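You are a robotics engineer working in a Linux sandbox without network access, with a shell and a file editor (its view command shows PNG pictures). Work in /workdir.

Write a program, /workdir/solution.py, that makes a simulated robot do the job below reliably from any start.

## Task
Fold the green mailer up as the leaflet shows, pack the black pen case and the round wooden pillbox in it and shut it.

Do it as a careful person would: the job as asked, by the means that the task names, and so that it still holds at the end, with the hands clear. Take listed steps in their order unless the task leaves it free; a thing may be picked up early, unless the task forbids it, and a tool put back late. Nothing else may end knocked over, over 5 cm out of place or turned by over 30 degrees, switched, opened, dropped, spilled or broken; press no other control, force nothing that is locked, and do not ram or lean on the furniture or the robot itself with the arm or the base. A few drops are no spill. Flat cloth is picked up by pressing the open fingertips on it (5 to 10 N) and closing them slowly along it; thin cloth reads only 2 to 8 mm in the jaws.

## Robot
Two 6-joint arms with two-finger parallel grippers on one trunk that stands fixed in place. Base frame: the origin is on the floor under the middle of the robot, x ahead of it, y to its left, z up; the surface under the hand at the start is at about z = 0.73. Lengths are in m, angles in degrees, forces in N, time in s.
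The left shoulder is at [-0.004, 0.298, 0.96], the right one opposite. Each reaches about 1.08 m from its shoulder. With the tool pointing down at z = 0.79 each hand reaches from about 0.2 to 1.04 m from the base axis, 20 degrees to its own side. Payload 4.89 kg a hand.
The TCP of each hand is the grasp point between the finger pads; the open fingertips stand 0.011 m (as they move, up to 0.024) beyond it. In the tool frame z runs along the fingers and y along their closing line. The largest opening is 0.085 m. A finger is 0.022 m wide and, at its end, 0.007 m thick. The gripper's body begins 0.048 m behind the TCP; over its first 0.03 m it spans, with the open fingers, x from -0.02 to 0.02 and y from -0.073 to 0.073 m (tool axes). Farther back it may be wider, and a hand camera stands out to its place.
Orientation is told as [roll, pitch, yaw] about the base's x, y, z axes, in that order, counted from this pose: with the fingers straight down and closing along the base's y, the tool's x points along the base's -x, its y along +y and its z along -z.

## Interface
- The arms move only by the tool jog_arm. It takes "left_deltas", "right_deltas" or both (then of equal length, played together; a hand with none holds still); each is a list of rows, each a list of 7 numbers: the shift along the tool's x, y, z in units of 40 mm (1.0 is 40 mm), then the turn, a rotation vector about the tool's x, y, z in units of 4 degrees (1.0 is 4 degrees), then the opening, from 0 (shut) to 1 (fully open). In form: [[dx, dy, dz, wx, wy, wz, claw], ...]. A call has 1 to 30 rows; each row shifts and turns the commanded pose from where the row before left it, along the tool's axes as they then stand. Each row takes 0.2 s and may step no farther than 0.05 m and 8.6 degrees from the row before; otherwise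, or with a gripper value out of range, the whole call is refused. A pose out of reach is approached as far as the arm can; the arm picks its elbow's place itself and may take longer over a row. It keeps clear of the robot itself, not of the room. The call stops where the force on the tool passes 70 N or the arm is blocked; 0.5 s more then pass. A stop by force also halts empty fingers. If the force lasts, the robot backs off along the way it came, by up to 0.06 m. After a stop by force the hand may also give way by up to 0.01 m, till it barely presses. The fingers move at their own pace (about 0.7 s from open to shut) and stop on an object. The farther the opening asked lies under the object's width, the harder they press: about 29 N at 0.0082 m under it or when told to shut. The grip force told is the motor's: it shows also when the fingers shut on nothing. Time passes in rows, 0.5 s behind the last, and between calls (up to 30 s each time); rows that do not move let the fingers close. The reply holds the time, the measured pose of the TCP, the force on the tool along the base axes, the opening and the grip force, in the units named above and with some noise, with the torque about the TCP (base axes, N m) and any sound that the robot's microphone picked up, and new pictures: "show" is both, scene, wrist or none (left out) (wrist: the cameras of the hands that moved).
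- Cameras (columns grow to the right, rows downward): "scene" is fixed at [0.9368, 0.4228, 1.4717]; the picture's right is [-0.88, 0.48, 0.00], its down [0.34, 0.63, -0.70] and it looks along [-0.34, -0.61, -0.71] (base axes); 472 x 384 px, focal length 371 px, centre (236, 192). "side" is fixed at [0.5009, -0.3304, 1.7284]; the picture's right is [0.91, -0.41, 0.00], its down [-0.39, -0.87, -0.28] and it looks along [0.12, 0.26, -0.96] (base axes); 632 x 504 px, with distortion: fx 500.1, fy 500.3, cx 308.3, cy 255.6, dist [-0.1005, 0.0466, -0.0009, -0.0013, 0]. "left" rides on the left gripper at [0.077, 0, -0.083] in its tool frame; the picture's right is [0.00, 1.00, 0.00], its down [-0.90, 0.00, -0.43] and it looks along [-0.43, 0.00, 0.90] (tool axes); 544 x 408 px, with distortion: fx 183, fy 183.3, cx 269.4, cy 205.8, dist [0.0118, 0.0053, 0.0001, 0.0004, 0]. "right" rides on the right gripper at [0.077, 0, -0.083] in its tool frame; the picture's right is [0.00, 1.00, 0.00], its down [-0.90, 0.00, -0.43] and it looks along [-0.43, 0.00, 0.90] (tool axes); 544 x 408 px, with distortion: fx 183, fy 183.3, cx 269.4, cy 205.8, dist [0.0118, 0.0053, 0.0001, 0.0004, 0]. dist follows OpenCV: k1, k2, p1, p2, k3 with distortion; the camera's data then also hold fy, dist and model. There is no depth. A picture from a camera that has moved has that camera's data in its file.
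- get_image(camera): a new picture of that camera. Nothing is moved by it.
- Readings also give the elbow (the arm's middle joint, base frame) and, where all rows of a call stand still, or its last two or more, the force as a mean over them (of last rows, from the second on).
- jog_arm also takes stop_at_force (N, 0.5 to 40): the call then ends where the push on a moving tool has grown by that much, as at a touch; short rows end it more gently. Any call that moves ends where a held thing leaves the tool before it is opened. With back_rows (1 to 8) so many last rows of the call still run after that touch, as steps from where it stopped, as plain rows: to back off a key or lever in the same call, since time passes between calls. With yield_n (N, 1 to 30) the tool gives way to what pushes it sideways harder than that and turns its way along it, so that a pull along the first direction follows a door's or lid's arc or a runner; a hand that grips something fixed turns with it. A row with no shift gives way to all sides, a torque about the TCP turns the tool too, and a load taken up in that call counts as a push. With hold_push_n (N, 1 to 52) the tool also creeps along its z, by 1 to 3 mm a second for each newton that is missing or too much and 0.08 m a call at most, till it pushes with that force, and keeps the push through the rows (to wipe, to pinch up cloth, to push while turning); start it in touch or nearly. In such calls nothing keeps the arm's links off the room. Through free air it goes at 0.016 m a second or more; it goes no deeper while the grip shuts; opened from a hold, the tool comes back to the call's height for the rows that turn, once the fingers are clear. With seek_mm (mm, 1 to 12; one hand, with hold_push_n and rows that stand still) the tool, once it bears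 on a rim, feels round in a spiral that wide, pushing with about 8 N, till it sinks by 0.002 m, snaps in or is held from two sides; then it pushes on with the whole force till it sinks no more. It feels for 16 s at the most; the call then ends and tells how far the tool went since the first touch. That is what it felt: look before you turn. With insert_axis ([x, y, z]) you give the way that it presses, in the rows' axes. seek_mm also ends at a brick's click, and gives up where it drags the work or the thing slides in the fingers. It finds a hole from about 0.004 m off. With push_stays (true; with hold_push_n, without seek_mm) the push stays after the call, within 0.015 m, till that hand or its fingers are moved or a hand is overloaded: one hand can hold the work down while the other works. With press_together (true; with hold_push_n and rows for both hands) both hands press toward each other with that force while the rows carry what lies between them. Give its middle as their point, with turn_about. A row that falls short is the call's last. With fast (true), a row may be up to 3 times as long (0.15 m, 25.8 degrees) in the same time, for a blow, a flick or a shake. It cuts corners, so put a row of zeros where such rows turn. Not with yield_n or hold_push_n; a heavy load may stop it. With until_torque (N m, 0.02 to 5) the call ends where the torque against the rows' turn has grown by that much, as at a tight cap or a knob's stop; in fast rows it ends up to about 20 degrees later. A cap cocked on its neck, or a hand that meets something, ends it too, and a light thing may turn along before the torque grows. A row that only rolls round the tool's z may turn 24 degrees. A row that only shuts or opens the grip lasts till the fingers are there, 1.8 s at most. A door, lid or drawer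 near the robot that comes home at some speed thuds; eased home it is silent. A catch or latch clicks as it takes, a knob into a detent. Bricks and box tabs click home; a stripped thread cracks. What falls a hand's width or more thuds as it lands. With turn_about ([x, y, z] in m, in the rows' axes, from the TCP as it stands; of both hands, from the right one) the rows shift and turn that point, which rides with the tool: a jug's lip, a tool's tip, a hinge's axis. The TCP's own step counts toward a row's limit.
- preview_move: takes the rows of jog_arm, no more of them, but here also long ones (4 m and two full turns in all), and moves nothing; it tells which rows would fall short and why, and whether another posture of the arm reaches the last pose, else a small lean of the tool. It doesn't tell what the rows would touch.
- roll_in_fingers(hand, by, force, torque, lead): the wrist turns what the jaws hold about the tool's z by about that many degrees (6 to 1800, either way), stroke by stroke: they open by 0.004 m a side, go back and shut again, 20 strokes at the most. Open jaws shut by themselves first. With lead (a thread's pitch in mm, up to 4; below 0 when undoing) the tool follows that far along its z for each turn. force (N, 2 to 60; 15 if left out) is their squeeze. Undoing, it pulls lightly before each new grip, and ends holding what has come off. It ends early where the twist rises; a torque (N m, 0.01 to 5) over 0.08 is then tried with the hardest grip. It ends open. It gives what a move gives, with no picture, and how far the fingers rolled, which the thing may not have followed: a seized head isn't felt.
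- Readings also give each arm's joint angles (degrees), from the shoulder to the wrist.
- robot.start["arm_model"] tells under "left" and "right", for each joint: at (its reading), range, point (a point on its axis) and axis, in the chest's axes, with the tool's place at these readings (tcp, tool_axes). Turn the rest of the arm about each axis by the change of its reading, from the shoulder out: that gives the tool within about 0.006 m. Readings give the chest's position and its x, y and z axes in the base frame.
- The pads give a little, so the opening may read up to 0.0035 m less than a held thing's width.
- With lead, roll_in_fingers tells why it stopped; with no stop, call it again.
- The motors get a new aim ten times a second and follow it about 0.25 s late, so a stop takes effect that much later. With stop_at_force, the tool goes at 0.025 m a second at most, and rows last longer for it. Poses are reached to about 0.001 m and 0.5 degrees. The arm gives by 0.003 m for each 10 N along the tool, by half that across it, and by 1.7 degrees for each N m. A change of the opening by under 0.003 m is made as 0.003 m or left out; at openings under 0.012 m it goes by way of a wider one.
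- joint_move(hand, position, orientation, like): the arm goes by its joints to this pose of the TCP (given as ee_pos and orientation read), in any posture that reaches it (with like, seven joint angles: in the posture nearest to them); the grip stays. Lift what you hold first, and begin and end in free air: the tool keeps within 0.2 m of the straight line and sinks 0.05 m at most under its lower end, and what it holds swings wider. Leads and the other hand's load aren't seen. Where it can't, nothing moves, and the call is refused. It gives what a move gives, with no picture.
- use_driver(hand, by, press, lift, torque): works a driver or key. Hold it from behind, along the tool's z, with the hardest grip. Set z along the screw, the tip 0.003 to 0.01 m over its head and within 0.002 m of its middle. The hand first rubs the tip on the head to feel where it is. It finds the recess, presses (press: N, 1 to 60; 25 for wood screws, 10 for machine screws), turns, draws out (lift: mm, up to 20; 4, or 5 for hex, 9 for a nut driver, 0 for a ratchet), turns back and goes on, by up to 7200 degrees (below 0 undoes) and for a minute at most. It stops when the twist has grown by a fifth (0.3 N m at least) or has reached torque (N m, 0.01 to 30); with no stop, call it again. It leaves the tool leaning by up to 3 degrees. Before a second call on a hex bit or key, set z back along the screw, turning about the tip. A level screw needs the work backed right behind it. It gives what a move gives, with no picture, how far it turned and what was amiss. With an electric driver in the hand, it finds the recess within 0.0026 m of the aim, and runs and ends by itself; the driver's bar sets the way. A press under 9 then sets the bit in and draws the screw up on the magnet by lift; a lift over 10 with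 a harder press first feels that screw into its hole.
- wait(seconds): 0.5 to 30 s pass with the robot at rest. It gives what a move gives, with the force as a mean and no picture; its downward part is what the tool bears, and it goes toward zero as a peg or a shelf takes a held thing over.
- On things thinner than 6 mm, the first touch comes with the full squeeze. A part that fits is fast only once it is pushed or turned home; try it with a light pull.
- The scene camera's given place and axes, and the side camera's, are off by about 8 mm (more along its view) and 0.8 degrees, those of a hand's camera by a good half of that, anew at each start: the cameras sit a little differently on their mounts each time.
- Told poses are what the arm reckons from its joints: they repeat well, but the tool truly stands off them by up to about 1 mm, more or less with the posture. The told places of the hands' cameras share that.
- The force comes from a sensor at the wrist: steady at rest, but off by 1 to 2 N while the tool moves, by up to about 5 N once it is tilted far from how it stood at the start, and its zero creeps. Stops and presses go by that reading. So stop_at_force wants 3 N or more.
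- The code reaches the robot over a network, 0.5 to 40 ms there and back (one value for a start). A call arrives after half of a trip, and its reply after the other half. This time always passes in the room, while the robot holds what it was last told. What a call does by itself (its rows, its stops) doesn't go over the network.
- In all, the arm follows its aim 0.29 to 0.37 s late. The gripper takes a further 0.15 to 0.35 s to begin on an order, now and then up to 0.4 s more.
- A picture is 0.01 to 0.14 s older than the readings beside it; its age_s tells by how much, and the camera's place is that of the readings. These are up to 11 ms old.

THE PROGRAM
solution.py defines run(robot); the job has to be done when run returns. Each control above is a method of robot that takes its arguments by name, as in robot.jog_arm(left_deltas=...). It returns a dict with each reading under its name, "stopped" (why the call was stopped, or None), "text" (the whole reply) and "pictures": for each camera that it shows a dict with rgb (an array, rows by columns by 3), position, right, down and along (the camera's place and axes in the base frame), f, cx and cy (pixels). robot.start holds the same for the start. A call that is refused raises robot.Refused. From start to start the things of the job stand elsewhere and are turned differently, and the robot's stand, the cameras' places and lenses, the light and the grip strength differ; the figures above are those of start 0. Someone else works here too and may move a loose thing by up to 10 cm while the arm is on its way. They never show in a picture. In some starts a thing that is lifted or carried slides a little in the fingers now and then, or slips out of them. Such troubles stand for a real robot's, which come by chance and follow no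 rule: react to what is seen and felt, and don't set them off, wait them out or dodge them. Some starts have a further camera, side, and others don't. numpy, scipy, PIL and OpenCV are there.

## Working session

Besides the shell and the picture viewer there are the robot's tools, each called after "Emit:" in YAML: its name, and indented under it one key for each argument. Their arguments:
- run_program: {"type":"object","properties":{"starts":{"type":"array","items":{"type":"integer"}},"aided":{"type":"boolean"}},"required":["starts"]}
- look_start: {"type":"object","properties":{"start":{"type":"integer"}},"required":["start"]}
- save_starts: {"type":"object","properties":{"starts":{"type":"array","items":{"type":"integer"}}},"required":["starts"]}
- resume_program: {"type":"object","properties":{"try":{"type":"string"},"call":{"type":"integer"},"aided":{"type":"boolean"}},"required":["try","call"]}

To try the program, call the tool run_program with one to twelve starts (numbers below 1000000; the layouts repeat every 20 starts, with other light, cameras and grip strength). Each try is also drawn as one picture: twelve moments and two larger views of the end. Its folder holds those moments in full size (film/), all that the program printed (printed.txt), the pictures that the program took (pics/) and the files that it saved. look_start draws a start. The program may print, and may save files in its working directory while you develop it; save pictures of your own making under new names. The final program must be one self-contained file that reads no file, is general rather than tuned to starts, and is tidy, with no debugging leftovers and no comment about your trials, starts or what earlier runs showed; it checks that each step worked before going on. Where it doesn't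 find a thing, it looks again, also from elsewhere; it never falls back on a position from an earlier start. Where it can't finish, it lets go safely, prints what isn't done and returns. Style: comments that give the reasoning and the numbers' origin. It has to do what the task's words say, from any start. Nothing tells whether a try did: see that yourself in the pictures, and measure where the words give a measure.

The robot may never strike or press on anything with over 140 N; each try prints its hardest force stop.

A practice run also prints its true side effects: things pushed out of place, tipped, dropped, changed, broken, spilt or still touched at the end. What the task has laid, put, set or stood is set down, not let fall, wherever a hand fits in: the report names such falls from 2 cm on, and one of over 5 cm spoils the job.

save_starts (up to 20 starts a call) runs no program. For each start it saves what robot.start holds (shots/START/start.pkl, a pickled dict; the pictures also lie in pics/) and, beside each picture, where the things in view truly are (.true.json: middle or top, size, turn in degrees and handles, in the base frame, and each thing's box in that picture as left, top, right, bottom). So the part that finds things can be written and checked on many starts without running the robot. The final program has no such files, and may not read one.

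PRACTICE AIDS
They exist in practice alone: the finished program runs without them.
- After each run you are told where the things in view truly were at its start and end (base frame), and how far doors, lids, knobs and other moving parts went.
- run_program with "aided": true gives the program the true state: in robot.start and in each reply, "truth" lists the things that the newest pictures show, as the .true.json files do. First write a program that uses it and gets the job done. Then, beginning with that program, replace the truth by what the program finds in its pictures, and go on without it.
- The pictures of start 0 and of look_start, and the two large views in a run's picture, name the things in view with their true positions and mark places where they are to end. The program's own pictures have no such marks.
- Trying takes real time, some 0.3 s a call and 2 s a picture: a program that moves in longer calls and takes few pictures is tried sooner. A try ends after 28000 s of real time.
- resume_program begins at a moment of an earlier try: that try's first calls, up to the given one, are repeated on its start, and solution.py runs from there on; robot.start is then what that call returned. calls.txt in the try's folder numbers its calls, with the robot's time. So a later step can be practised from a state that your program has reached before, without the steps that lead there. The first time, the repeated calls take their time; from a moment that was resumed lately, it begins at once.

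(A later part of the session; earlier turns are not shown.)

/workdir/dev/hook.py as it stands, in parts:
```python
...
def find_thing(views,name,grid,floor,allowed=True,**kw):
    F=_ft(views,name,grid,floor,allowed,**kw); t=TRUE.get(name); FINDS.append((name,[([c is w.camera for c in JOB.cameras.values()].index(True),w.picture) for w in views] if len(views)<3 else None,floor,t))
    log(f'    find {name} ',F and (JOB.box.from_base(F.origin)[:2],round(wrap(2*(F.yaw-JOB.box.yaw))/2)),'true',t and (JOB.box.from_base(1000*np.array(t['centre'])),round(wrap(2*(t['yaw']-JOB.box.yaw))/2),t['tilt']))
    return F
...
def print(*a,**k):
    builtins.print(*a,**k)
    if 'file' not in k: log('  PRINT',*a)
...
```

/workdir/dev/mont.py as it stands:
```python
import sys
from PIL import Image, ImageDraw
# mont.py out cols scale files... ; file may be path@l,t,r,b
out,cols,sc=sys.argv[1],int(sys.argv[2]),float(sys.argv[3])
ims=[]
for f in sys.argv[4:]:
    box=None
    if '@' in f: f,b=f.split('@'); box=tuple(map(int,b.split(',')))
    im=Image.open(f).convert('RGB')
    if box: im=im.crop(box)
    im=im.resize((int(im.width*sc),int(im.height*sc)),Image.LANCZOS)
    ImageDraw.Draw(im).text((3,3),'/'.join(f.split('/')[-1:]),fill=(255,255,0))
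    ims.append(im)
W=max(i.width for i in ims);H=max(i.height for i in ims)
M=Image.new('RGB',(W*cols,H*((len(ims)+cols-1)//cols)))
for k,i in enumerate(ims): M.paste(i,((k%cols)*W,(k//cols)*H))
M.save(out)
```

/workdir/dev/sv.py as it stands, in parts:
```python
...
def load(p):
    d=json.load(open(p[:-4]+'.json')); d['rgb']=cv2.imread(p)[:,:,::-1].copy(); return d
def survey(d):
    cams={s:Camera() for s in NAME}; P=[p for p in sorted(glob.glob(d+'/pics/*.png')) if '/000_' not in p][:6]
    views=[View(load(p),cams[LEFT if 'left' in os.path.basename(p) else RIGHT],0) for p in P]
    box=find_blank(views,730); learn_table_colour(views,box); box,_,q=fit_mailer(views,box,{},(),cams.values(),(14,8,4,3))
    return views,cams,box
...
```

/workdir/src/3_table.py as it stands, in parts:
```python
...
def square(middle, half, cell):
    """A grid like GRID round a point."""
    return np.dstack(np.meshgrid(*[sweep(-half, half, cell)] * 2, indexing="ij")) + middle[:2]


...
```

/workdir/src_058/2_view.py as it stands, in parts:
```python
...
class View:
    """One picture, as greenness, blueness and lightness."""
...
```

Emit:
run_program:
  starts: [501,502,503,504,506,507,508,509,510,511]

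```text
start 501: the program ran to its end; ended at 614 s after 325 calls; force stops 0; side effects: none; picture: runs/061_start501/film.png
truly, at the start (base frame, m): green mailer middle [0.697, -0.062, 0.731], turned 176.0 degrees; black pen case middle [0.505, -0.467, 0.739], turned -96.0 degrees; green mailer inside top [0.697, -0.066, 0.733], turned 176.0 degrees; round wooden pillbox middle [0.667, -0.46, 0.74], turned -74.0 degrees; green mailer right front ear middle [0.589, 0.033, 0.731], turned to -0.0 degrees (shut 90.0, open 0.0); green mailer tuck flap middle [0.678, -0.322, 0.731], turned to -0.0 degrees (shut 90.0, open 0.0); green mailer right wall top middle [0.536, -0.051, 0.731], turned to 0.0 degrees (shut 90.0, open 0.0); green mailer right outer wall middle [0.572, -0.053, 0.731], turned to -0.0 degrees (shut 90.0, open 0.0); green mailer right inner wall middle [0.501, -0.048, 0.731], turned to 0.0 degrees (shut 90.0, open 0.0); green mailer front wall middle [0.704, 0.026, 0.731], turned to 0.0 degrees (shut 90.0, open 0.0); green mailer right back ear middle [0.576, -0.141, 0.731], turned to 0.0 degrees (shut 90.0, open 0.0); green mailer right lid wing middle [0.579, -0.231, 0.731], turned to 0.0 degrees (shut 90.0, open 0.0); green mailer lid middle [0.685, -0.238, 0.731], turned to -0.0 degrees (shut 90.0, open 0.0); green mailer back wall middle [0.691, -0.151, 0.731], turned to -0.0 degrees (shut 90.0, open 0.0); knurled brass nut middle [0.59, 0.295, 0.745], turned -90.0 degrees; green mailer left front ear middle [0.819, 0.017, 0.731], turned to -0.0 degrees (shut 90.0, open 0.0)
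truly, at the end (base frame, m): green mailer middle [0.541, -0.068, 0.731], turned -91.0 degrees; black pen case middle [0.578, -0.068, 0.742], turned -91.0 degrees; green mailer inside top [0.545, -0.068, 0.733], turned -91.0 degrees; round wooden pillbox middle [0.525, -0.067, 0.743], turned -30.0 degrees; green mailer left wall top middle [0.542, 0.022, 0.796], turned to 93.0 degrees (shut 90.0, open 0.0); green mailer right wall top middle [0.54, -0.158, 0.796], turned to 93.6 degrees (shut 90.0, open 0.0); green mailer right back ear middle [0.571, -0.158, 0.762], turned to 89.5 degrees (shut 90.0, open 0.0); green mailer left back ear middle [0.573, 0.022, 0.762], turned to 89.5 degrees (shut 90.0, open 0.0); green mailer right lid wing middle [0.541, -0.15, 0.77], turned to 89.1 degrees (shut 90.0, open 0.0); green mailer left lid wing middle [0.543, 0.015, 0.77], turned to 89.1 degrees (shut 90.0, open 0.0); green mailer left outer wall middle [0.542, 0.026, 0.764], turned to 89.6 degrees (shut 90.0, open 0.0); green mailer right outer wall middle [0.54, -0.161, 0.764], turned to 89.6 degrees (shut 90.0, open 0.0); green mailer right inner wall middle [0.54, -0.154, 0.764], turned to 85.8 degrees (shut 90.0, open 0.0); green mailer left inner wall middle [0.542, 0.019, 0.764], turned to 86.4 degrees (shut 90.0, open 0.0); green mailer left front ear middle [0.511, 0.023, 0.763], turned to 89.5 degrees (shut 90.0, open 0.0); green mailer right front ear middle [0.508, -0.157, 0.763], turned to 89.5 degrees (shut 90.0, open 0.0)
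truly, parts that move: green mailer right front ear turns from 90 (shut) to 0 (open) degrees: -0 at the start, -17.6 to 164.3 on the way, 89.5 at the end; green mailer tuck flap turns from 90 (shut) to 0 (open) degrees: -0 at the start, -0 to 116.9 on the way, 88.4 at the end; green mailer right wall top turns from 90 (shut) to 0 (open) degrees: 0 at the start, 0 to 98.5 on the way, 93.6 at the end; green mailer right outer wall turns from 90 (shut) to 0 (open) degrees: -0 at the start, -0.3 to 90.4 on the way, 89.6 at the end; green mailer right inner wall turns from 90 (shut) to 0 (open) degrees: 0 at the start, 0 to 109.6 on the way, 85.8 at the end; green mailer front wall turns from 90 (shut) to 0 (open) degrees: 0 at the start, 0 to 144.3 on the way, 89.2 at the end; green mailer right back ear turns from 90 (shut) to 0 (open) degrees: 0 at the start, -16.9 to 155 on the way, 89.5 at the end; green mailer right lid wing turns from 90 (shut) to 0 (open) degrees: 0 at the start, 0 to 159.9 on the way, 89.1 at the end
The mailer is folded, packed and shut.

start 502: the program ran to its end; ended at 610 s after 321 calls; force stops 0; side effects: none; picture: runs/061_start502/film.png
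truly, at the start (base frame, m): green mailer middle [0.699, -0.071, 0.731], turned -31.0 degrees; black pen case middle [0.695, -0.374, 0.739], turned -97.0 degrees; green mailer inside top [0.701, -0.067, 0.733], turned -31.0 degrees; round wooden pillbox middle [0.594, -0.267, 0.74], turned -131.0 degrees; green mailer left back ear middle [0.644, 0.063, 0.731], turned to 0.0 degrees (shut 90.0, open 0.0); green mailer left wall top middle [0.559, 0.012, 0.731], turned to -0.0 degrees (shut 90.0, open 0.0); green mailer left outer wall middle [0.59, -0.006, 0.731], turned to -0.0 degrees (shut 90.0, open 0.0); green mailer left inner wall middle [0.529, 0.03, 0.731], turned to 0.0 degrees (shut 90.0, open 0.0); green mailer left lid wing middle [0.697, 0.135, 0.731], turned to 0.0 degrees (shut 90.0, open 0.0); green mailer left front ear middle [0.555, -0.087, 0.731], turned to -0.0 degrees (shut 90.0, open 0.0); green mailer back wall middle [0.744, 0.006, 0.731], turned to -0.0 degrees (shut 90.0, open 0.0); green mailer lid middle [0.788, 0.081, 0.731], turned to -0.0 degrees (shut 90.0, open 0.0); green mailer front wall middle [0.653, -0.147, 0.731], turned to 0.0 degrees (shut 90.0, open 0.0); green mailer tuck flap middle [0.831, 0.153, 0.731], turned to -0.0 degrees (shut 90.0, open 0.0); green mailer right back ear middle [0.842, -0.054, 0.731], turned to 0.0 degrees (shut 90.0, open 0.0); green mailer right outer wall middle [0.807, -0.135, 0.731], turned to -0.0 degrees (shut 90.0, open 0.0)
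truly, at the end (base frame, m): green mailer middle [0.596, 0.027, 0.731], turned -89.0 degrees; black pen case middle [0.632, 0.029, 0.742], turned -89.0 degrees; green mailer inside top [0.6, 0.027, 0.733], turned -89.0 degrees; round wooden pillbox middle [0.578, 0.027, 0.743], turned -115.0 degrees; green mailer right wall top middle [0.597, -0.063, 0.796], turned to 93.4 degrees (shut 90.0, open 0.0); green mailer left wall top middle [0.594, 0.117, 0.796], turned to 93.3 degrees (shut 90.0, open 0.0); green mailer right back ear middle [0.628, -0.062, 0.762], turned to 89.5 degrees (shut 90.0, open 0.0); green mailer left back ear middle [0.625, 0.118, 0.762], turned to 89.5 degrees (shut 90.0, open 0.0); green mailer right lid wing middle [0.598, -0.055, 0.77], turned to 89.1 degrees (shut 90.0, open 0.0); green mailer left lid wing middle [0.595, 0.11, 0.77], turned to 89.1 degrees (shut 90.0, open 0.0); green mailer right outer wall middle [0.597, -0.066, 0.764], turned to 89.6 degrees (shut 90.0, open 0.0); green mailer left outer wall middle [0.594, 0.121, 0.764], turned to 89.6 degrees (shut 90.0, open 0.0); green mailer right inner wall middle [0.597, -0.059, 0.764], turned to 85.9 degrees (shut 90.0, open 0.0); green mailer left inner wall middle [0.594, 0.114, 0.764], turned to 86.1 degrees (shut 90.0, open 0.0); green mailer left front ear middle [0.562, 0.117, 0.763], turned to 89.6 degrees (shut 90.0, open 0.0); green mailer right front ear middle [0.566, -0.063, 0.763], turned to 89.5 degrees (shut 90.0, open 0.0)
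truly, parts that move: green mailer left back ear turns from 90 (shut) to 0 (open) degrees: 0 at the start, -24 to 160.6 on the way, 89.5 at the end; green mailer left wall top turns from 90 (shut) to 0 (open) degrees: -0 at the start, -0.3 to 94.6 on the way, 93.3 at the end; green mailer left outer wall turns from 90 (shut) to 0 (open) degrees: -0 at the start, -0.7 to 90.5 on the way, 89.6 at the end; green mailer left inner wall turns from 90 (shut) to 0 (open) degrees: 0 at the start, 0 to 122.1 on the way, 86.1 at the end; green mailer left lid wing turns from 90 (shut) to 0 (open) degrees: 0 at the start, 0 to 159.6 on the way, 89.1 at the end; green mailer left front ear turns from 90 (shut) to 0 (open) degrees: -0 at the start, -22.4 to 166.5 on the way, 89.6 at the end; green mailer back wall turns from 90 (shut) to 0 (open) degrees: -0 at the start, -0 to 146.4 on the way, 91.2 at the end; green mailer lid turns from 90 (shut) to 0 (open) degrees: -0 at the start, -37.9 to 91.3 on the way, 91.2 at the end
The mailer is folded, packed and shut.

start 503: the program ran to its end; ended at 639 s after 323 calls; force stops 0; side effects: none; picture: runs/061_start503/film.png
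truly, at the start (base frame, m): green mailer middle [0.682, 0.003, 0.731], turned -78.0 degrees; black pen case middle [0.892, -0.365, 0.739], turned 115.0 degrees; green mailer inside top [0.686, 0.004, 0.733], turned -78.0 degrees; round wooden pillbox middle [0.627, -0.365, 0.74], turned 109.0 degrees; green mailer left front ear middle [0.573, 0.098, 0.731], turned to -0.0 degrees (shut 90.0, open 0.0); green mailer front wall middle [0.595, -0.015, 0.731], turned to 0.0 degrees (shut 90.0, open 0.0); green mailer left outer wall middle [0.657, 0.126, 0.731], turned to -0.0 degrees (shut 90.0, open 0.0); green mailer left wall top middle [0.649, 0.161, 0.731], turned to 0.0 degrees (shut 90.0, open 0.0); green mailer left inner wall middle [0.642, 0.196, 0.731], turned to 0.0 degrees (shut 90.0, open 0.0); green mailer left back ear middle [0.745, 0.133, 0.731], turned to 0.0 degrees (shut 90.0, open 0.0); green mailer right front ear middle [0.62, -0.128, 0.731], turned to -0.0 degrees (shut 90.0, open 0.0); green mailer right inner wall middle [0.723, -0.19, 0.731], turned to 0.0 degrees (shut 90.0, open 0.0); green mailer back wall middle [0.77, 0.021, 0.731], turned to -0.0 degrees (shut 90.0, open 0.0); green mailer right outer wall middle [0.708, -0.12, 0.731], turned to -0.0 degrees (shut 90.0, open 0.0); green mailer right wall top middle [0.715, -0.156, 0.731], turned to 0.0 degrees (shut 90.0, open 0.0); green mailer left lid wing middle [0.834, 0.143, 0.731], turned to 0.0 degrees (shut 90.0, open 0.0)
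truly, at the end (base frame, m): green mailer middle [0.65, 0.001, 0.731], turned -88.0 degrees; black pen case middle [0.687, 0.004, 0.742], turned 92.0 degrees; green mailer inside top [0.654, 0.001, 0.733], turned -88.0 degrees; round wooden pillbox middle [0.633, 0.001, 0.743], turned 142.0 degrees; green mailer left wall top middle [0.647, 0.091, 0.796], turned to 92.9 degrees (shut 90.0, open 0.0); green mailer right wall top middle [0.653, -0.09, 0.796], turned to 93.2 degrees (shut 90.0, open 0.0); green mailer left back ear middle [0.678, 0.092, 0.762], turned to 89.5 degrees (shut 90.0, open 0.0); green mailer right back ear middle [0.684, -0.088, 0.762], turned to 89.5 degrees (shut 90.0, open 0.0); green mailer left lid wing middle [0.649, 0.083, 0.77], turned to 89.1 degrees (shut 90.0, open 0.0); green mailer left outer wall middle [0.647, 0.094, 0.764], turned to 89.6 degrees (shut 90.0, open 0.0); green mailer right lid wing middle [0.654, -0.082, 0.77], turned to 89.1 degrees (shut 90.0, open 0.0); green mailer right outer wall middle [0.653, -0.093, 0.764], turned to 89.6 degrees (shut 90.0, open 0.0); green mailer left inner wall middle [0.647, 0.087, 0.764], turned to 86.5 degrees (shut 90.0, open 0.0); green mailer right inner wall middle [0.653, -0.086, 0.764], turned to 86.2 degrees (shut 90.0, open 0.0); green mailer left front ear middle [0.615, 0.089, 0.763], turned to 89.5 degrees (shut 90.0, open 0.0); green mailer right front ear middle [0.622, -0.091, 0.763], turned to 89.5 degrees (shut 90.0, open 0.0)
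truly, parts that move: green mailer left front ear turns from 90 (shut) to 0 (open) degrees: -0 at the start, -13.6 to 167.3 on the way, 89.5 at the end; green mailer front wall turns from 90 (shut) to 0 (open) degrees: 0 at the start, 0 to 142.9 on the way, 89.2 at the end; green mailer left outer wall turns from 90 (shut) to 0 (open) degrees: -0 at the start, -1 to 90.7 on the way, 89.6 at the end; green mailer left wall top turns from 90 (shut) to 0 (open) degrees: 0 at the start, -0.3 to 94.2 on the way, 92.9 at the end; green mailer left inner wall turns from 90 (shut) to 0 (open) degrees: 0 at the start, 0 to 123.4 on the way, 86.5 at the end; green mailer left back ear turns from 90 (shut) to 0 (open) degrees: 0 at the start, -20.2 to 160.7 on the way, 89.5 at the end; green mailer right front ear turns from 90 (shut) to 0 (open) degrees: -0 at the start, -13.6 to 165.3 on the way, 89.5 at the end; green mailer right inner wall turns from 90 (shut) to 0 (open) degrees: 0 at the start, 0 to 109.8 on the way, 86.2 at the end
The mailer is folded, packed and shut.

start 504: the program ran to its end; ended at 640 s after 339 calls; force stops 0; side effects: none; picture: runs/061_start504/film.png
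truly, at the start (base frame, m): green mailer middle [0.569, -0.199, 0.731], turned -63.0 degrees; black pen case middle [0.813, -0.378, 0.739], turned 23.0 degrees; green mailer inside top [0.573, -0.197, 0.733], turned -63.0 degrees; round wooden pillbox middle [0.555, -0.476, 0.74], turned -19.0 degrees; green mailer left inner wall middle [0.481, -0.022, 0.731], turned to 0.0 degrees (shut 90.0, open 0.0); green mailer left wall top middle [0.497, -0.054, 0.731], turned to 0.0 degrees (shut 90.0, open 0.0); green mailer left outer wall middle [0.513, -0.086, 0.731], turned to -0.0 degrees (shut 90.0, open 0.0); green mailer left front ear middle [0.439, -0.135, 0.731], turned to -0.0 degrees (shut 90.0, open 0.0); green mailer left back ear middle [0.596, -0.057, 0.731], turned to 0.0 degrees (shut 90.0, open 0.0); green mailer left lid wing middle [0.68, -0.025, 0.731], turned to 0.0 degrees (shut 90.0, open 0.0); green mailer front wall middle [0.49, -0.238, 0.731], turned to 0.0 degrees (shut 90.0, open 0.0); green mailer back wall middle [0.649, -0.159, 0.731], turned to -0.0 degrees (shut 90.0, open 0.0); green mailer right front ear middle [0.542, -0.341, 0.731], turned to -0.0 degrees (shut 90.0, open 0.0); green mailer lid middle [0.727, -0.12, 0.731], turned to -0.0 degrees (shut 90.0, open 0.0); green mailer right wall top middle [0.641, -0.344, 0.731], turned to 0.0 degrees (shut 90.0, open 0.0); green mailer right inner wall middle [0.657, -0.375, 0.731], turned to 0.0 degrees (shut 90.0, open 0.0)
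truly, at the end (base frame, m): green mailer middle [0.543, -0.058, 0.731], turned -92.0 degrees; black pen case middle [0.579, -0.058, 0.742], turned 88.0 degrees; green mailer inside top [0.547, -0.058, 0.733], turned -92.0 degrees; round wooden pillbox middle [0.528, -0.057, 0.743], turned 25.0 degrees; green mailer left wall top middle [0.545, 0.032, 0.797], turned to 88.5 degrees (shut 90.0, open 0.0); green mailer right wall top middle [0.54, -0.148, 0.796], turned to 93.5 degrees (shut 90.0, open 0.0); green mailer right back ear middle [0.571, -0.149, 0.762], turned to 89.5 degrees (shut 90.0, open 0.0); green mailer left back ear middle [0.576, 0.031, 0.762], turned to 89.5 degrees (shut 90.0, open 0.0); green mailer left lid wing middle [0.546, 0.024, 0.77], turned to 89.1 degrees (shut 90.0, open 0.0); green mailer right lid wing middle [0.541, -0.14, 0.77], turned to 89.8 degrees (shut 90.0, open 0.0); green mailer left outer wall middle [0.545, 0.036, 0.764], turned to 89.6 degrees (shut 90.0, open 0.0); green mailer right outer wall middle [0.54, -0.151, 0.764], turned to 89.6 degrees (shut 90.0, open 0.0); green mailer left inner wall middle [0.545, 0.028, 0.765], turned to 90.9 degrees (shut 90.0, open 0.0); green mailer right inner wall middle [0.54, -0.144, 0.764], turned to 85.8 degrees (shut 90.0, open 0.0); green mailer left front ear middle [0.514, 0.033, 0.763], turned to 89.5 degrees (shut 90.0, open 0.0); green mailer right front ear middle [0.508, -0.147, 0.763], turned to 89.5 degrees (shut 90.0, open 0.0)
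truly, parts that move: green mailer left inner wall turns from 90 (shut) to 0 (open) degrees: 0 at the start, 0 to 122.8 on the way, 90.9 at the end; green mailer left wall top turns from 90 (shut) to 0 (open) degrees: 0 at the start, -0.2 to 88.8 on the way, 88.5 at the end; green mailer left outer wall turns from 90 (shut) to 0 (open) degrees: -0 at the start, -0.5 to 90.6 on the way, 89.6 at the end; green mailer left front ear turns from 90 (shut) to 0 (open) degrees: -0 at the start, -20.1 to 166.7 on the way, 89.5 at the end; green mailer left back ear turns from 90 (shut) to 0 (open) degrees: 0 at the start, -21.4 to 161.6 on the way, 89.5 at the end; green mailer left lid wing turns from 90 (shut) to 0 (open) degrees: 0 at the start, 0 to 158.3 on the way, 89.1 at the end; green mailer front wall turns from 90 (shut) to 0 (open) degrees: 0 at the start, 0 to 145.2 on the way, 89.2 at the end; green mailer back wall turns from 90 (shut) to 0 (open) degrees: -0 at the start, -0 to 145.4 on the way, 91.2 at the end
The mailer is folded, packed and shut.

start 506: the program ran to its end; ended at 597 s after 311 calls; force stops 0; side effects: none; picture: runs/061_start506/film.png
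truly, at the start (base frame, m): green mailer middle [0.54, -0.032, 0.731], turned -73.0 degrees; black pen case middle [0.713, -0.316, 0.739], turned 153.0 degrees; green mailer inside top [0.544, -0.031, 0.733], turned -73.0 degrees; round wooden pillbox middle [0.552, -0.315, 0.74], turned -179.0 degrees; green mailer left back ear middle [0.591, 0.103, 0.731], turned to 0.0 degrees (shut 90.0, open 0.0); green mailer left lid wing middle [0.678, 0.12, 0.731], turned to 0.0 degrees (shut 90.0, open 0.0); green mailer back wall middle [0.626, -0.006, 0.731], turned to -0.0 degrees (shut 90.0, open 0.0); green mailer lid middle [0.709, 0.019, 0.731], turned to -0.0 degrees (shut 90.0, open 0.0); green mailer left outer wall middle [0.504, 0.088, 0.731], turned to -0.0 degrees (shut 90.0, open 0.0); green mailer tuck flap middle [0.789, 0.043, 0.731], turned to -0.0 degrees (shut 90.0, open 0.0); green mailer left wall top middle [0.493, 0.123, 0.731], turned to 0.0 degrees (shut 90.0, open 0.0); green mailer left inner wall middle [0.483, 0.156, 0.731], turned to 0.0 degrees (shut 90.0, open 0.0); green mailer right lid wing middle [0.74, -0.082, 0.731], turned to 0.0 degrees (shut 90.0, open 0.0); green mailer right back ear middle [0.658, -0.117, 0.731], turned to 0.0 degrees (shut 90.0, open 0.0); green mailer left front ear middle [0.423, 0.052, 0.731], turned to -0.0 degrees (shut 90.0, open 0.0); green mailer right inner wall middle [0.598, -0.221, 0.731], turned to 0.0 degrees (shut 90.0, open 0.0)
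truly, at the end (base frame, m): green mailer middle [0.489, 0.033, 0.731], turned -86.0 degrees; black pen case middle [0.526, 0.036, 0.742], turned -86.0 degrees; green mailer inside top [0.493, 0.033, 0.733], turned -86.0 degrees; round wooden pillbox middle [0.474, 0.033, 0.743], turned -145.0 degrees; green mailer right wall top middle [0.496, -0.057, 0.796], turned to 92.8 degrees (shut 90.0, open 0.0); green mailer left wall top middle [0.483, 0.123, 0.797], turned to 88.2 degrees (shut 90.0, open 0.0); green mailer right back ear middle [0.526, -0.055, 0.762], turned to 89.5 degrees (shut 90.0, open 0.0); green mailer left back ear middle [0.514, 0.125, 0.762], turned to 89.5 degrees (shut 90.0, open 0.0); green mailer right lid wing middle [0.496, -0.049, 0.77], turned to 89.1 degrees (shut 90.0, open 0.0); green mailer left lid wing middle [0.485, 0.115, 0.77], turned to 89.1 degrees (shut 90.0, open 0.0); green mailer right outer wall middle [0.496, -0.061, 0.764], turned to 89.6 degrees (shut 90.0, open 0.0); green mailer left outer wall middle [0.483, 0.126, 0.764], turned to 89.6 degrees (shut 90.0, open 0.0); green mailer right inner wall middle [0.495, -0.053, 0.764], turned to 86.5 degrees (shut 90.0, open 0.0); green mailer left inner wall middle [0.484, 0.119, 0.765], turned to 91.2 degrees (shut 90.0, open 0.0); green mailer right front ear middle [0.464, -0.059, 0.763], turned to 89.5 degrees (shut 90.0, open 0.0); green mailer left front ear middle [0.452, 0.121, 0.763], turned to 89.5 degrees (shut 90.0, open 0.0)
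truly, parts that move: green mailer left back ear turns from 90 (shut) to 0 (open) degrees: 0 at the start, -17.2 to 161.5 on the way, 89.5 at the end; green mailer left lid wing turns from 90 (shut) to 0 (open) degrees: 0 at the start, 0 to 159.3 on the way, 89.1 at the end; green mailer back wall turns from 90 (shut) to 0 (open) degrees: -0 at the start, -0 to 143.8 on the way, 91.2 at the end; green mailer lid turns from 90 (shut) to 0 (open) degrees: -0 at the start, -37.9 to 91.3 on the way, 91.2 at the end; green mailer left outer wall turns from 90 (shut) to 0 (open) degrees: -0 at the start, -0.8 to 90.5 on the way, 89.6 at the end; green mailer tuck flap turns from 90 (shut) to 0 (open) degrees: -0 at the start, -0 to 115.2 on the way, 88.4 at the end; green mailer left wall top turns from 90 (shut) to 0 (open) degrees: 0 at the start, -0.2 to 89.2 on the way, 88.2 at the end; green mailer left inner wall turns from 90 (shut) to 0 (open) degrees: 0 at the start, 0 to 123.3 on the way, 91.2 at the end
The mailer is folded, packed and shut.

start 507: the program ran to its end; ended at 649 s after 338 calls; force stops 0; side effects: none; picture: runs/061_start507/film.png
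truly, at the start (base frame, m): green mailer middle [0.674, -0.064, 0.731], turned -65.0 degrees; black pen case middle [0.768, -0.421, 0.739], turned 27.0 degrees; green mailer inside top [0.678, -0.062, 0.733], turned -65.0 degrees; round wooden pillbox middle [0.585, -0.366, 0.74], turned 27.0 degrees; green mailer left outer wall middle [0.621, 0.05, 0.731], turned to -0.0 degrees (shut 90.0, open 0.0); green mailer left wall top middle [0.606, 0.083, 0.731], turned to 0.0 degrees (shut 90.0, open 0.0); green mailer left back ear middle [0.705, 0.077, 0.731], turned to 0.0 degrees (shut 90.0, open 0.0); green mailer left inner wall middle [0.591, 0.115, 0.731], turned to 0.0 degrees (shut 90.0, open 0.0); green mailer left front ear middle [0.546, 0.004, 0.731], turned to -0.0 degrees (shut 90.0, open 0.0); green mailer back wall middle [0.755, -0.027, 0.731], turned to -0.0 degrees (shut 90.0, open 0.0); green mailer left lid wing middle [0.79, 0.106, 0.731], turned to 0.0 degrees (shut 90.0, open 0.0); green mailer front wall middle [0.594, -0.101, 0.731], turned to 0.0 degrees (shut 90.0, open 0.0); green mailer lid middle [0.834, 0.01, 0.731], turned to -0.0 degrees (shut 90.0, open 0.0); green mailer right back ear middle [0.802, -0.132, 0.731], turned to 0.0 degrees (shut 90.0, open 0.0); green mailer right outer wall middle [0.727, -0.178, 0.731], turned to -0.0 degrees (shut 90.0, open 0.0); green mailer tuck flap middle [0.91, 0.045, 0.731], turned to -0.0 degrees (shut 90.0, open 0.0)
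truly, at the end (base frame, m): green mailer middle [0.621, -0.003, 0.731], turned -61.0 degrees; black pen case middle [0.653, 0.013, 0.742], turned 119.0 degrees; green mailer inside top [0.624, -0.001, 0.733], turned -61.0 degrees; round wooden pillbox middle [0.604, -0.012, 0.743], turned 56.0 degrees; green mailer right wall top middle [0.665, -0.082, 0.796], turned to 93.3 degrees (shut 90.0, open 0.0); green mailer left wall top middle [0.577, 0.075, 0.797], turned to 89.1 degrees (shut 90.0, open 0.0); green mailer right back ear middle [0.692, -0.067, 0.762], turned to 89.5 degrees (shut 90.0, open 0.0); green mailer right lid wing middle [0.662, -0.075, 0.77], turned to 89.1 degrees (shut 90.0, open 0.0); green mailer right outer wall middle [0.667, -0.085, 0.764], turned to 89.6 degrees (shut 90.0, open 0.0); green mailer left back ear middle [0.604, 0.09, 0.762], turned to 89.5 degrees (shut 90.0, open 0.0); green mailer left lid wing middle [0.582, 0.069, 0.77], turned to 89.1 degrees (shut 90.0, open 0.0); green mailer left outer wall middle [0.575, 0.078, 0.764], turned to 89.6 degrees (shut 90.0, open 0.0); green mailer right inner wall middle [0.663, -0.079, 0.764], turned to 86.1 degrees (shut 90.0, open 0.0); green mailer left inner wall middle [0.579, 0.072, 0.765], turned to 90.3 degrees (shut 90.0, open 0.0); green mailer right front ear middle [0.637, -0.098, 0.763], turned to 89.5 degrees (shut 90.0, open 0.0); green mailer left front ear middle [0.549, 0.06, 0.763], turned to 89.6 degrees (shut 90.0, open 0.0)
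truly, parts that move: green mailer left outer wall turns from 90 (shut) to 0 (open) degrees: -0 at the start, -0.1 to 90.5 on the way, 89.6 at the end; green mailer left wall top turns from 90 (shut) to 0 (open) degrees: 0 at the start, -0.2 to 89.8 on the way, 89.1 at the end; green mailer left back ear turns from 90 (shut) to 0 (open) degrees: 0 at the start, -23.6 to 163.3 on the way, 89.5 at the end; green mailer left inner wall turns from 90 (shut) to 0 (open) degrees: 0 at the start, 0 to 122.4 on the way, 90.3 at the end; green mailer left front ear turns from 90 (shut) to 0 (open) degrees: -0 at the start, -22.9 to 166.3 on the way, 89.6 at the end; green mailer back wall turns from 90 (shut) to 0 (open) degrees: -0 at the start, -0 to 146.3 on the way, 91.2 at the end; green mailer left lid wing turns from 90 (shut) to 0 (open) degrees: 0 at the start, 0 to 158.7 on the way, 89.1 at the end; green mailer front wall turns from 90 (shut) to 0 (open) degrees: 0 at the start, 0 to 146.3 on the way, 89.2 at the end
The mailer is folded, packed and shut.

start 508: the program ran to its end; ended at 661 s after 343 calls; force stops 0; side effects: none; picture: runs/061_start508/film.png
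truly, at the start (base frame, m): green mailer middle [0.634, 0.042, 0.731], turned -90.0 degrees; black pen case middle [0.559, -0.399, 0.739], turned -18.0 degrees; green mailer inside top [0.638, 0.042, 0.733], turned -90.0 degrees; round wooden pillbox middle [0.591, -0.289, 0.74], turned -89.0 degrees; green mailer left outer wall middle [0.634, 0.168, 0.731], turned to -0.0 degrees (shut 90.0, open 0.0); green mailer back wall middle [0.724, 0.042, 0.731], turned to -0.0 degrees (shut 90.0, open 0.0); green mailer left back ear middle [0.722, 0.157, 0.731], turned to 0.0 degrees (shut 90.0, open 0.0); green mailer front wall middle [0.546, 0.042, 0.731], turned to 0.0 degrees (shut 90.0, open 0.0); green mailer left wall top middle [0.634, 0.204, 0.731], turned to 0.0 degrees (shut 90.0, open 0.0); green mailer left front ear middle [0.547, 0.157, 0.731], turned to -0.0 degrees (shut 90.0, open 0.0); green mailer left inner wall middle [0.634, 0.239, 0.731], turned to 0.0 degrees (shut 90.0, open 0.0); green mailer lid middle [0.811, 0.042, 0.731], turned to -0.0 degrees (shut 90.0, open 0.0); green mailer left lid wing middle [0.811, 0.148, 0.731], turned to 0.0 degrees (shut 90.0, open 0.0); green mailer right outer wall middle [0.635, -0.084, 0.731], turned to -0.0 degrees (shut 90.0, open 0.0); green mailer right back ear middle [0.722, -0.073, 0.731], turned to 0.0 degrees (shut 90.0, open 0.0); green mailer right front ear middle [0.547, -0.073, 0.731], turned to -0.0 degrees (shut 90.0, open 0.0)
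truly, at the end (base frame, m): green mailer middle [0.543, 0.045, 0.731], turned -90.0 degrees; black pen case middle [0.579, 0.048, 0.742], turned 90.0 degrees; green mailer inside top [0.547, 0.045, 0.733], turned -90.0 degrees; round wooden pillbox middle [0.527, 0.046, 0.743], turned -58.0 degrees; green mailer right wall top middle [0.543, -0.045, 0.796], turned to 93.1 degrees (shut 90.0, open 0.0); green mailer left wall top middle [0.542, 0.135, 0.797], turned to 89.5 degrees (shut 90.0, open 0.0); green mailer right back ear middle [0.574, -0.045, 0.762], turned to 89.5 degrees (shut 90.0, open 0.0); green mailer right lid wing middle [0.544, -0.037, 0.77], turned to 89.1 degrees (shut 90.0, open 0.0); green mailer left back ear middle [0.573, 0.135, 0.762], turned to 89.5 degrees (shut 90.0, open 0.0); green mailer right outer wall middle [0.543, -0.049, 0.764], turned to 89.6 degrees (shut 90.0, open 0.0); green mailer left lid wing middle [0.544, 0.127, 0.77], turned to 89.1 degrees (shut 90.0, open 0.0); green mailer left outer wall middle [0.542, 0.139, 0.764], turned to 89.6 degrees (shut 90.0, open 0.0); green mailer right inner wall middle [0.543, -0.041, 0.764], turned to 86.2 degrees (shut 90.0, open 0.0); green mailer left inner wall middle [0.542, 0.131, 0.765], turned to 89.9 degrees (shut 90.0, open 0.0); green mailer right front ear middle [0.511, -0.045, 0.763], turned to 89.5 degrees (shut 90.0, open 0.0); green mailer left front ear middle [0.511, 0.135, 0.763], turned to 89.5 degrees (shut 90.0, open 0.0)
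truly, parts that move: green mailer left outer wall turns from 90 (shut) to 0 (open) degrees: -0 at the start, -1.2 to 90.5 on the way, 89.6 at the end; green mailer back wall turns from 90 (shut) to 0 (open) degrees: -0 at the start, -0 to 144.6 on the way, 91.2 at the end; green mailer left back ear turns from 90 (shut) to 0 (open) degrees: 0 at the start, -19.3 to 161.8 on the way, 89.5 at the end; green mailer front wall turns from 90 (shut) to 0 (open) degrees: 0 at the start, 0 to 145.7 on the way, 89.2 at the end; green mailer left wall top turns from 90 (shut) to 0 (open) degrees: 0 at the start, -0.3 to 90.1 on the way, 89.5 at the end; green mailer left front ear turns from 90 (shut) to 0 (open) degrees: -0 at the start, -21.3 to 164.9 on the way, 89.5 at the end; green mailer left inner wall turns from 90 (shut) to 0 (open) degrees: 0 at the start, 0 to 122.9 on the way, 89.9 at the end; green mailer lid turns from 90 (shut) to 0 (open) degrees: -0 at the start, -38 to 91.2 on the way, 91.2 at the end
Trying again: the pen case is not between the fingers.
The mailer is folded, packed and shut.

start 509: the program ran to its end; ended at 699 s after 363 calls; force stops 0; side effects: none; picture: runs/061_start509/film.png
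truly, at the start (base frame, m): green mailer middle [0.7, -0.048, 0.731], turned -90.0 degrees; black pen case middle [0.842, -0.388, 0.739], turned -108.0 degrees; green mailer inside top [0.704, -0.048, 0.733], turned -90.0 degrees; round wooden pillbox middle [0.737, -0.339, 0.74], turned -105.0 degrees; green mailer left front ear middle [0.613, 0.067, 0.731], turned to -0.0 degrees (shut 90.0, open 0.0); green mailer left outer wall middle [0.701, 0.078, 0.731], turned to -0.0 degrees (shut 90.0, open 0.0); green mailer left wall top middle [0.701, 0.114, 0.731], turned to 0.0 degrees (shut 90.0, open 0.0); green mailer front wall middle [0.612, -0.048, 0.731], turned to 0.0 degrees (shut 90.0, open 0.0); green mailer left inner wall middle [0.701, 0.149, 0.731], turned to 0.0 degrees (shut 90.0, open 0.0); green mailer left back ear middle [0.788, 0.067, 0.731], turned to 0.0 degrees (shut 90.0, open 0.0); green mailer back wall middle [0.79, -0.048, 0.731], turned to -0.0 degrees (shut 90.0, open 0.0); green mailer right front ear middle [0.612, -0.163, 0.731], turned to -0.0 degrees (shut 90.0, open 0.0); green mailer right outer wall middle [0.7, -0.174, 0.731], turned to -0.0 degrees (shut 90.0, open 0.0); green mailer left lid wing middle [0.877, 0.058, 0.731], turned to 0.0 degrees (shut 90.0, open 0.0); green mailer lid middle [0.877, -0.048, 0.731], turned to -0.0 degrees (shut 90.0, open 0.0); green mailer right back ear middle [0.788, -0.163, 0.731], turned to 0.0 degrees (shut 90.0, open 0.0)
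truly, at the end (base frame, m): green mailer middle [0.673, -0.004, 0.731], turned -73.0 degrees; black pen case middle [0.708, 0.008, 0.742], turned -73.0 degrees; green mailer inside top [0.677, -0.003, 0.733], turned -73.0 degrees; round wooden pillbox middle [0.656, -0.009, 0.743], turned -72.0 degrees; green mailer right wall top middle [0.7, -0.09, 0.796], turned to 93.1 degrees (shut 90.0, open 0.0); green mailer left wall top middle [0.646, 0.082, 0.796], turned to 92.1 degrees (shut 90.0, open 0.0); green mailer left back ear middle [0.676, 0.091, 0.762], turned to 89.5 degrees (shut 90.0, open 0.0); green mailer right back ear middle [0.729, -0.081, 0.762], turned to 89.5 degrees (shut 90.0, open 0.0); green mailer right lid wing middle [0.698, -0.082, 0.77], turned to 89.1 degrees (shut 90.0, open 0.0); green mailer left lid wing middle [0.65, 0.075, 0.77], turned to 89.1 degrees (shut 90.0, open 0.0); green mailer right outer wall middle [0.701, -0.093, 0.764], turned to 89.6 degrees (shut 90.0, open 0.0); green mailer left outer wall middle [0.645, 0.085, 0.764], turned to 89.6 degrees (shut 90.0, open 0.0); green mailer right inner wall middle [0.699, -0.086, 0.764], turned to 86.3 degrees (shut 90.0, open 0.0); green mailer left inner wall middle [0.648, 0.079, 0.764], turned to 87.3 degrees (shut 90.0, open 0.0); green mailer right front ear middle [0.669, -0.099, 0.763], turned to 89.5 degrees (shut 90.0, open 0.0); green mailer left front ear middle [0.616, 0.073, 0.763], turned to 89.5 degrees (shut 90.0, open 0.0)
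truly, parts that move: green mailer left front ear turns from 90 (shut) to 0 (open) degrees: -0 at the start, -19.2 to 166.5 on the way, 89.5 at the end; green mailer left outer wall turns from 90 (shut) to 0 (open) degrees: -0 at the start, -0.2 to 90.7 on the way, 89.6 at the end; green mailer left wall top turns from 90 (shut) to 0 (open) degrees: 0 at the start, -0.3 to 93.4 on the way, 92.1 at the end; green mailer front wall turns from 90 (shut) to 0 (open) degrees: 0 at the start, 0 to 144.9 on the way, 89.2 at the end; green mailer left inner wall turns from 90 (shut) to 0 (open) degrees: 0 at the start, 0 to 122.3 on the way, 87.3 at the end; green mailer left back ear turns from 90 (shut) to 0 (open) degrees: 0 at the start, -21.1 to 162.1 on the way, 89.5 at the end; green mailer back wall turns from 90 (shut) to 0 (open) degrees: -0 at the start, -0 to 145.3 on the way, 91.2 at the end; green mailer right front ear turns from 90 (shut) to 0 (open) degrees: -0 at the start, -19.2 to 165.9 on the way, 89.5 at the end
The mailer is folded, packed and shut.

start 510: the program ran to its end; ended at 650 s after 336 calls; force stops 0; side effects: none; picture: runs/061_start510/film.png
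truly, at the start (base frame, m): green mailer middle [0.726, -0.144, 0.731], turned 59.0 degrees; black pen case middle [0.769, -0.45, 0.739], turned -36.0 degrees; green mailer inside top [0.723, -0.142, 0.733], turned 59.0 degrees; round wooden pillbox middle [0.594, -0.505, 0.74], turned -62.0 degrees; green mailer lid middle [0.575, -0.053, 0.731], turned to -0.0 degrees (shut 90.0, open 0.0); green mailer tuck flap middle [0.504, -0.009, 0.731], turned to -0.0 degrees (shut 90.0, open 0.0); green mailer right lid wing middle [0.63, 0.038, 0.731], turned to 0.0 degrees (shut 90.0, open 0.0); green mailer back wall middle [0.65, -0.098, 0.731], turned to -0.0 degrees (shut 90.0, open 0.0); green mailer right back ear middle [0.711, 0.0, 0.731], turned to 0.0 degrees (shut 90.0, open 0.0); green mailer left lid wing middle [0.52, -0.143, 0.731], turned to 0.0 degrees (shut 90.0, open 0.0); green mailer left back ear middle [0.592, -0.197, 0.731], turned to 0.0 degrees (shut 90.0, open 0.0); green mailer left inner wall middle [0.624, -0.313, 0.731], turned to 0.0 degrees (shut 90.0, open 0.0); green mailer right outer wall middle [0.791, -0.036, 0.731], turned to -0.0 degrees (shut 90.0, open 0.0); green mailer right wall top middle [0.81, -0.005, 0.731], turned to 0.0 degrees (shut 90.0, open 0.0); green mailer left wall top middle [0.643, -0.282, 0.731], turned to 0.0 degrees (shut 90.0, open 0.0); green mailer right inner wall middle [0.828, 0.025, 0.731], turned to 0.0 degrees (shut 90.0, open 0.0)
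truly, at the end (base frame, m): green mailer middle [0.546, -0.146, 0.731], turned -84.0 degrees; black pen case middle [0.582, -0.141, 0.742], turned -84.0 degrees; green mailer inside top [0.55, -0.146, 0.733], turned -84.0 degrees; round wooden pillbox middle [0.53, -0.147, 0.743], turned -27.0 degrees; green mailer right wall top middle [0.555, -0.236, 0.796], turned to 93.6 degrees (shut 90.0, open 0.0); green mailer left wall top middle [0.537, -0.056, 0.796], turned to 92.8 degrees (shut 90.0, open 0.0); green mailer right back ear middle [0.586, -0.233, 0.762], turned to 89.5 degrees (shut 90.0, open 0.0); green mailer left back ear middle [0.568, -0.053, 0.762], turned to 89.5 degrees (shut 90.0, open 0.0); green mailer right lid wing middle [0.556, -0.228, 0.77], turned to 89.1 degrees (shut 90.0, open 0.0); green mailer left lid wing middle [0.539, -0.064, 0.77], turned to 89.5 degrees (shut 90.0, open 0.0); green mailer right outer wall middle [0.556, -0.239, 0.764], turned to 89.6 degrees (shut 90.0, open 0.0); green mailer left outer wall middle [0.537, -0.053, 0.764], turned to 89.6 degrees (shut 90.0, open 0.0); green mailer right inner wall middle [0.555, -0.232, 0.764], turned to 85.8 degrees (shut 90.0, open 0.0); green mailer left inner wall middle [0.537, -0.06, 0.764], turned to 86.6 degrees (shut 90.0, open 0.0); green mailer left front ear middle [0.505, -0.06, 0.763], turned to 89.7 degrees (shut 90.0, open 0.0); green mailer right front ear middle [0.524, -0.239, 0.763], turned to 89.5 degrees (shut 90.0, open 0.0)
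truly, parts that move: green mailer lid turns from 90 (shut) to 0 (open) degrees: -0 at the start, -40.8 to 91.3 on the way, 91.3 at the end; green mailer tuck flap turns from 90 (shut) to 0 (open) degrees: -0 at the start, -0 to 112.3 on the way, 88.4 at the end; green mailer right lid wing turns from 90 (shut) to 0 (open) degrees: 0 at the start, 0 to 160.4 on the way, 89.1 at the end; green mailer back wall turns from 90 (shut) to 0 (open) degrees: -0 at the start, -0 to 144.4 on the way, 91.1 at the end; green mailer right back ear turns from 90 (shut) to 0 (open) degrees: 0 at the start, -18.8 to 154.5 on the way, 89.5 at the end; green mailer left lid wing turns from 90 (shut) to 0 (open) degrees: 0 at the start, 0 to 160.1 on the way, 89.5 at the end; green mailer left back ear turns from 90 (shut) to 0 (open) degrees: 0 at the start, -18.8 to 162.8 on the way, 89.5 at the end; green mailer left inner wall turns from 90 (shut) to 0 (open) degrees: 0 at the start, 0 to 123.3 on the way, 86.6 at the end
The mailer is folded, packed and shut.

start 511: the program ran to its end; ended at 636 s after 334 calls; force stops 0; side effects: none; picture: runs/061_start511/film.png
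truly, at the start (base frame, m): green mailer middle [0.597, -0.074, 0.731], turned -65.0 degrees; black pen case middle [0.828, -0.278, 0.739], turned 99.0 degrees; green mailer inside top [0.601, -0.073, 0.733], turned -65.0 degrees; round wooden pillbox middle [0.58, -0.359, 0.74], turned 144.0 degrees; green mailer left back ear middle [0.628, 0.067, 0.731], turned to 0.0 degrees (shut 90.0, open 0.0); green mailer left lid wing middle [0.712, 0.097, 0.731], turned to 0.0 degrees (shut 90.0, open 0.0); green mailer left outer wall middle [0.544, 0.04, 0.731], turned to -0.0 degrees (shut 90.0, open 0.0); green mailer back wall middle [0.678, -0.036, 0.731], turned to -0.0 degrees (shut 90.0, open 0.0); green mailer left wall top middle [0.528, 0.072, 0.731], turned to 0.0 degrees (shut 90.0, open 0.0); green mailer lid middle [0.757, 0.001, 0.731], turned to -0.0 degrees (shut 90.0, open 0.0); green mailer left inner wall middle [0.513, 0.104, 0.731], turned to 0.0 degrees (shut 90.0, open 0.0); green mailer left front ear middle [0.469, -0.007, 0.731], turned to -0.0 degrees (shut 90.0, open 0.0); green mailer tuck flap middle [0.833, 0.036, 0.731], turned to -0.0 degrees (shut 90.0, open 0.0); green mailer front wall middle [0.517, -0.112, 0.731], turned to 0.0 degrees (shut 90.0, open 0.0); green mailer right back ear middle [0.725, -0.141, 0.731], turned to 0.0 degrees (shut 90.0, open 0.0); steel bush middle [0.645, 0.295, 0.744], turned -90.0 degrees
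truly, at the end (base frame, m): green mailer middle [0.534, -0.054, 0.731], turned -90.0 degrees; black pen case middle [0.571, -0.053, 0.742], turned 90.0 degrees; green mailer inside top [0.538, -0.054, 0.733], turned -90.0 degrees; round wooden pillbox middle [0.519, -0.051, 0.743], turned 174.0 degrees; green mailer right wall top middle [0.534, -0.144, 0.796], turned to 93.4 degrees (shut 90.0, open 0.0); green mailer left wall top middle [0.534, 0.037, 0.796], turned to 92.2 degrees (shut 90.0, open 0.0); green mailer right back ear middle [0.565, -0.144, 0.762], turned to 89.5 degrees (shut 90.0, open 0.0); green mailer left back ear middle [0.565, 0.037, 0.762], turned to 89.5 degrees (shut 90.0, open 0.0); green mailer right lid wing middle [0.536, -0.136, 0.77], turned to 89.4 degrees (shut 90.0, open 0.0); green mailer left lid wing middle [0.535, 0.029, 0.77], turned to 89.1 degrees (shut 90.0, open 0.0); green mailer right outer wall middle [0.534, -0.147, 0.764], turned to 89.6 degrees (shut 90.0, open 0.0); green mailer left outer wall middle [0.534, 0.04, 0.764], turned to 89.6 degrees (shut 90.0, open 0.0); green mailer right inner wall middle [0.534, -0.14, 0.764], turned to 86.0 degrees (shut 90.0, open 0.0); green mailer left inner wall middle [0.534, 0.033, 0.764], turned to 87.2 degrees (shut 90.0, open 0.0); green mailer left front ear middle [0.502, 0.036, 0.763], turned to 89.6 degrees (shut 90.0, open 0.0); green mailer right front ear middle [0.503, -0.144, 0.763], turned to 89.5 degrees (shut 90.0, open 0.0)
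truly, parts that move: green mailer left back ear turns from 90 (shut) to 0 (open) degrees: 0 at the start, -19.7 to 158.9 on the way, 89.5 at the end; green mailer left lid wing turns from 90 (shut) to 0 (open) degrees: 0 at the start, 0 to 157.7 on the way, 89.1 at the end; green mailer left outer wall turns from 90 (shut) to 0 (open) degrees: -0 at the start, -1.2 to 90.6 on the way, 89.6 at the end; green mailer back wall turns from 90 (shut) to 0 (open) degrees: -0 at the start, -0 to 144.8 on the way, 91.2 at the end; green mailer left wall top turns from 90 (shut) to 0 (open) degrees: 0 at the start, -0.3 to 93.6 on the way, 92.2 at the end; green mailer lid turns from 90 (shut) to 0 (open) degrees: -0 at the start, -39.2 to 91.3 on the way, 91.2 at the end; green mailer left inner wall turns from 90 (shut) to 0 (open) degrees: 0 at the start, 0 to 123.4 on the way, 87.2 at the end; green mailer left front ear turns from 90 (shut) to 0 (open) degrees: -0 at the start, -18.1 to 167.3 on the way, 89.6 at the end
The mailer is folded, packed and shut.
```

```bash
cd /workdir && F=""; for s in 501 502 503 504 506 507 508 509 510 511; do F="$F $(ls runs/061_start$s/pics/*_right.png | tail -1)@240,20,500,230"; done; python dev/mont.py /tmp/m.png 5 1.1 $F
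rm -f /tmp/close/061*; python dev/close.py /workdir/runs/061_start508
cat > /tmp/q.py <<'EOF'
import sys; sys.argv=['x']
exec(open('/workdir/dev/sv.py').read().split("if __name__")[0])
d='/workdir/runs/061_start508'; D=pickle.load(open('/tmp/close/061_start508.pkl','rb')); views,cams,box=survey(d)
print(D['things'])
for it in D['items']:
    if it['kind']=='hover':
        t=find_thing([View(load(it['p']),cams[it['side']],66)],'pen case',square(it['aim'],180,1.5),730,True); print(it['p'][-13:],t and t.place)
EOF
python /tmp/q.py
```

```text
061_start508 [('h', '272'), ('b', '290'), ('h', '306'), ('b', '324'), ('b', '345'), ('h', '352'), ('b', '370')]
{'pen case': array([ 560., -392.,  164.]), 'pillbox': array([ 592., -284.,    0.])}
272_right.png [ 559.1 -399.2  163.5]
306_right.png [ 557.1 -394.3  165. ]
352_right.png None
```

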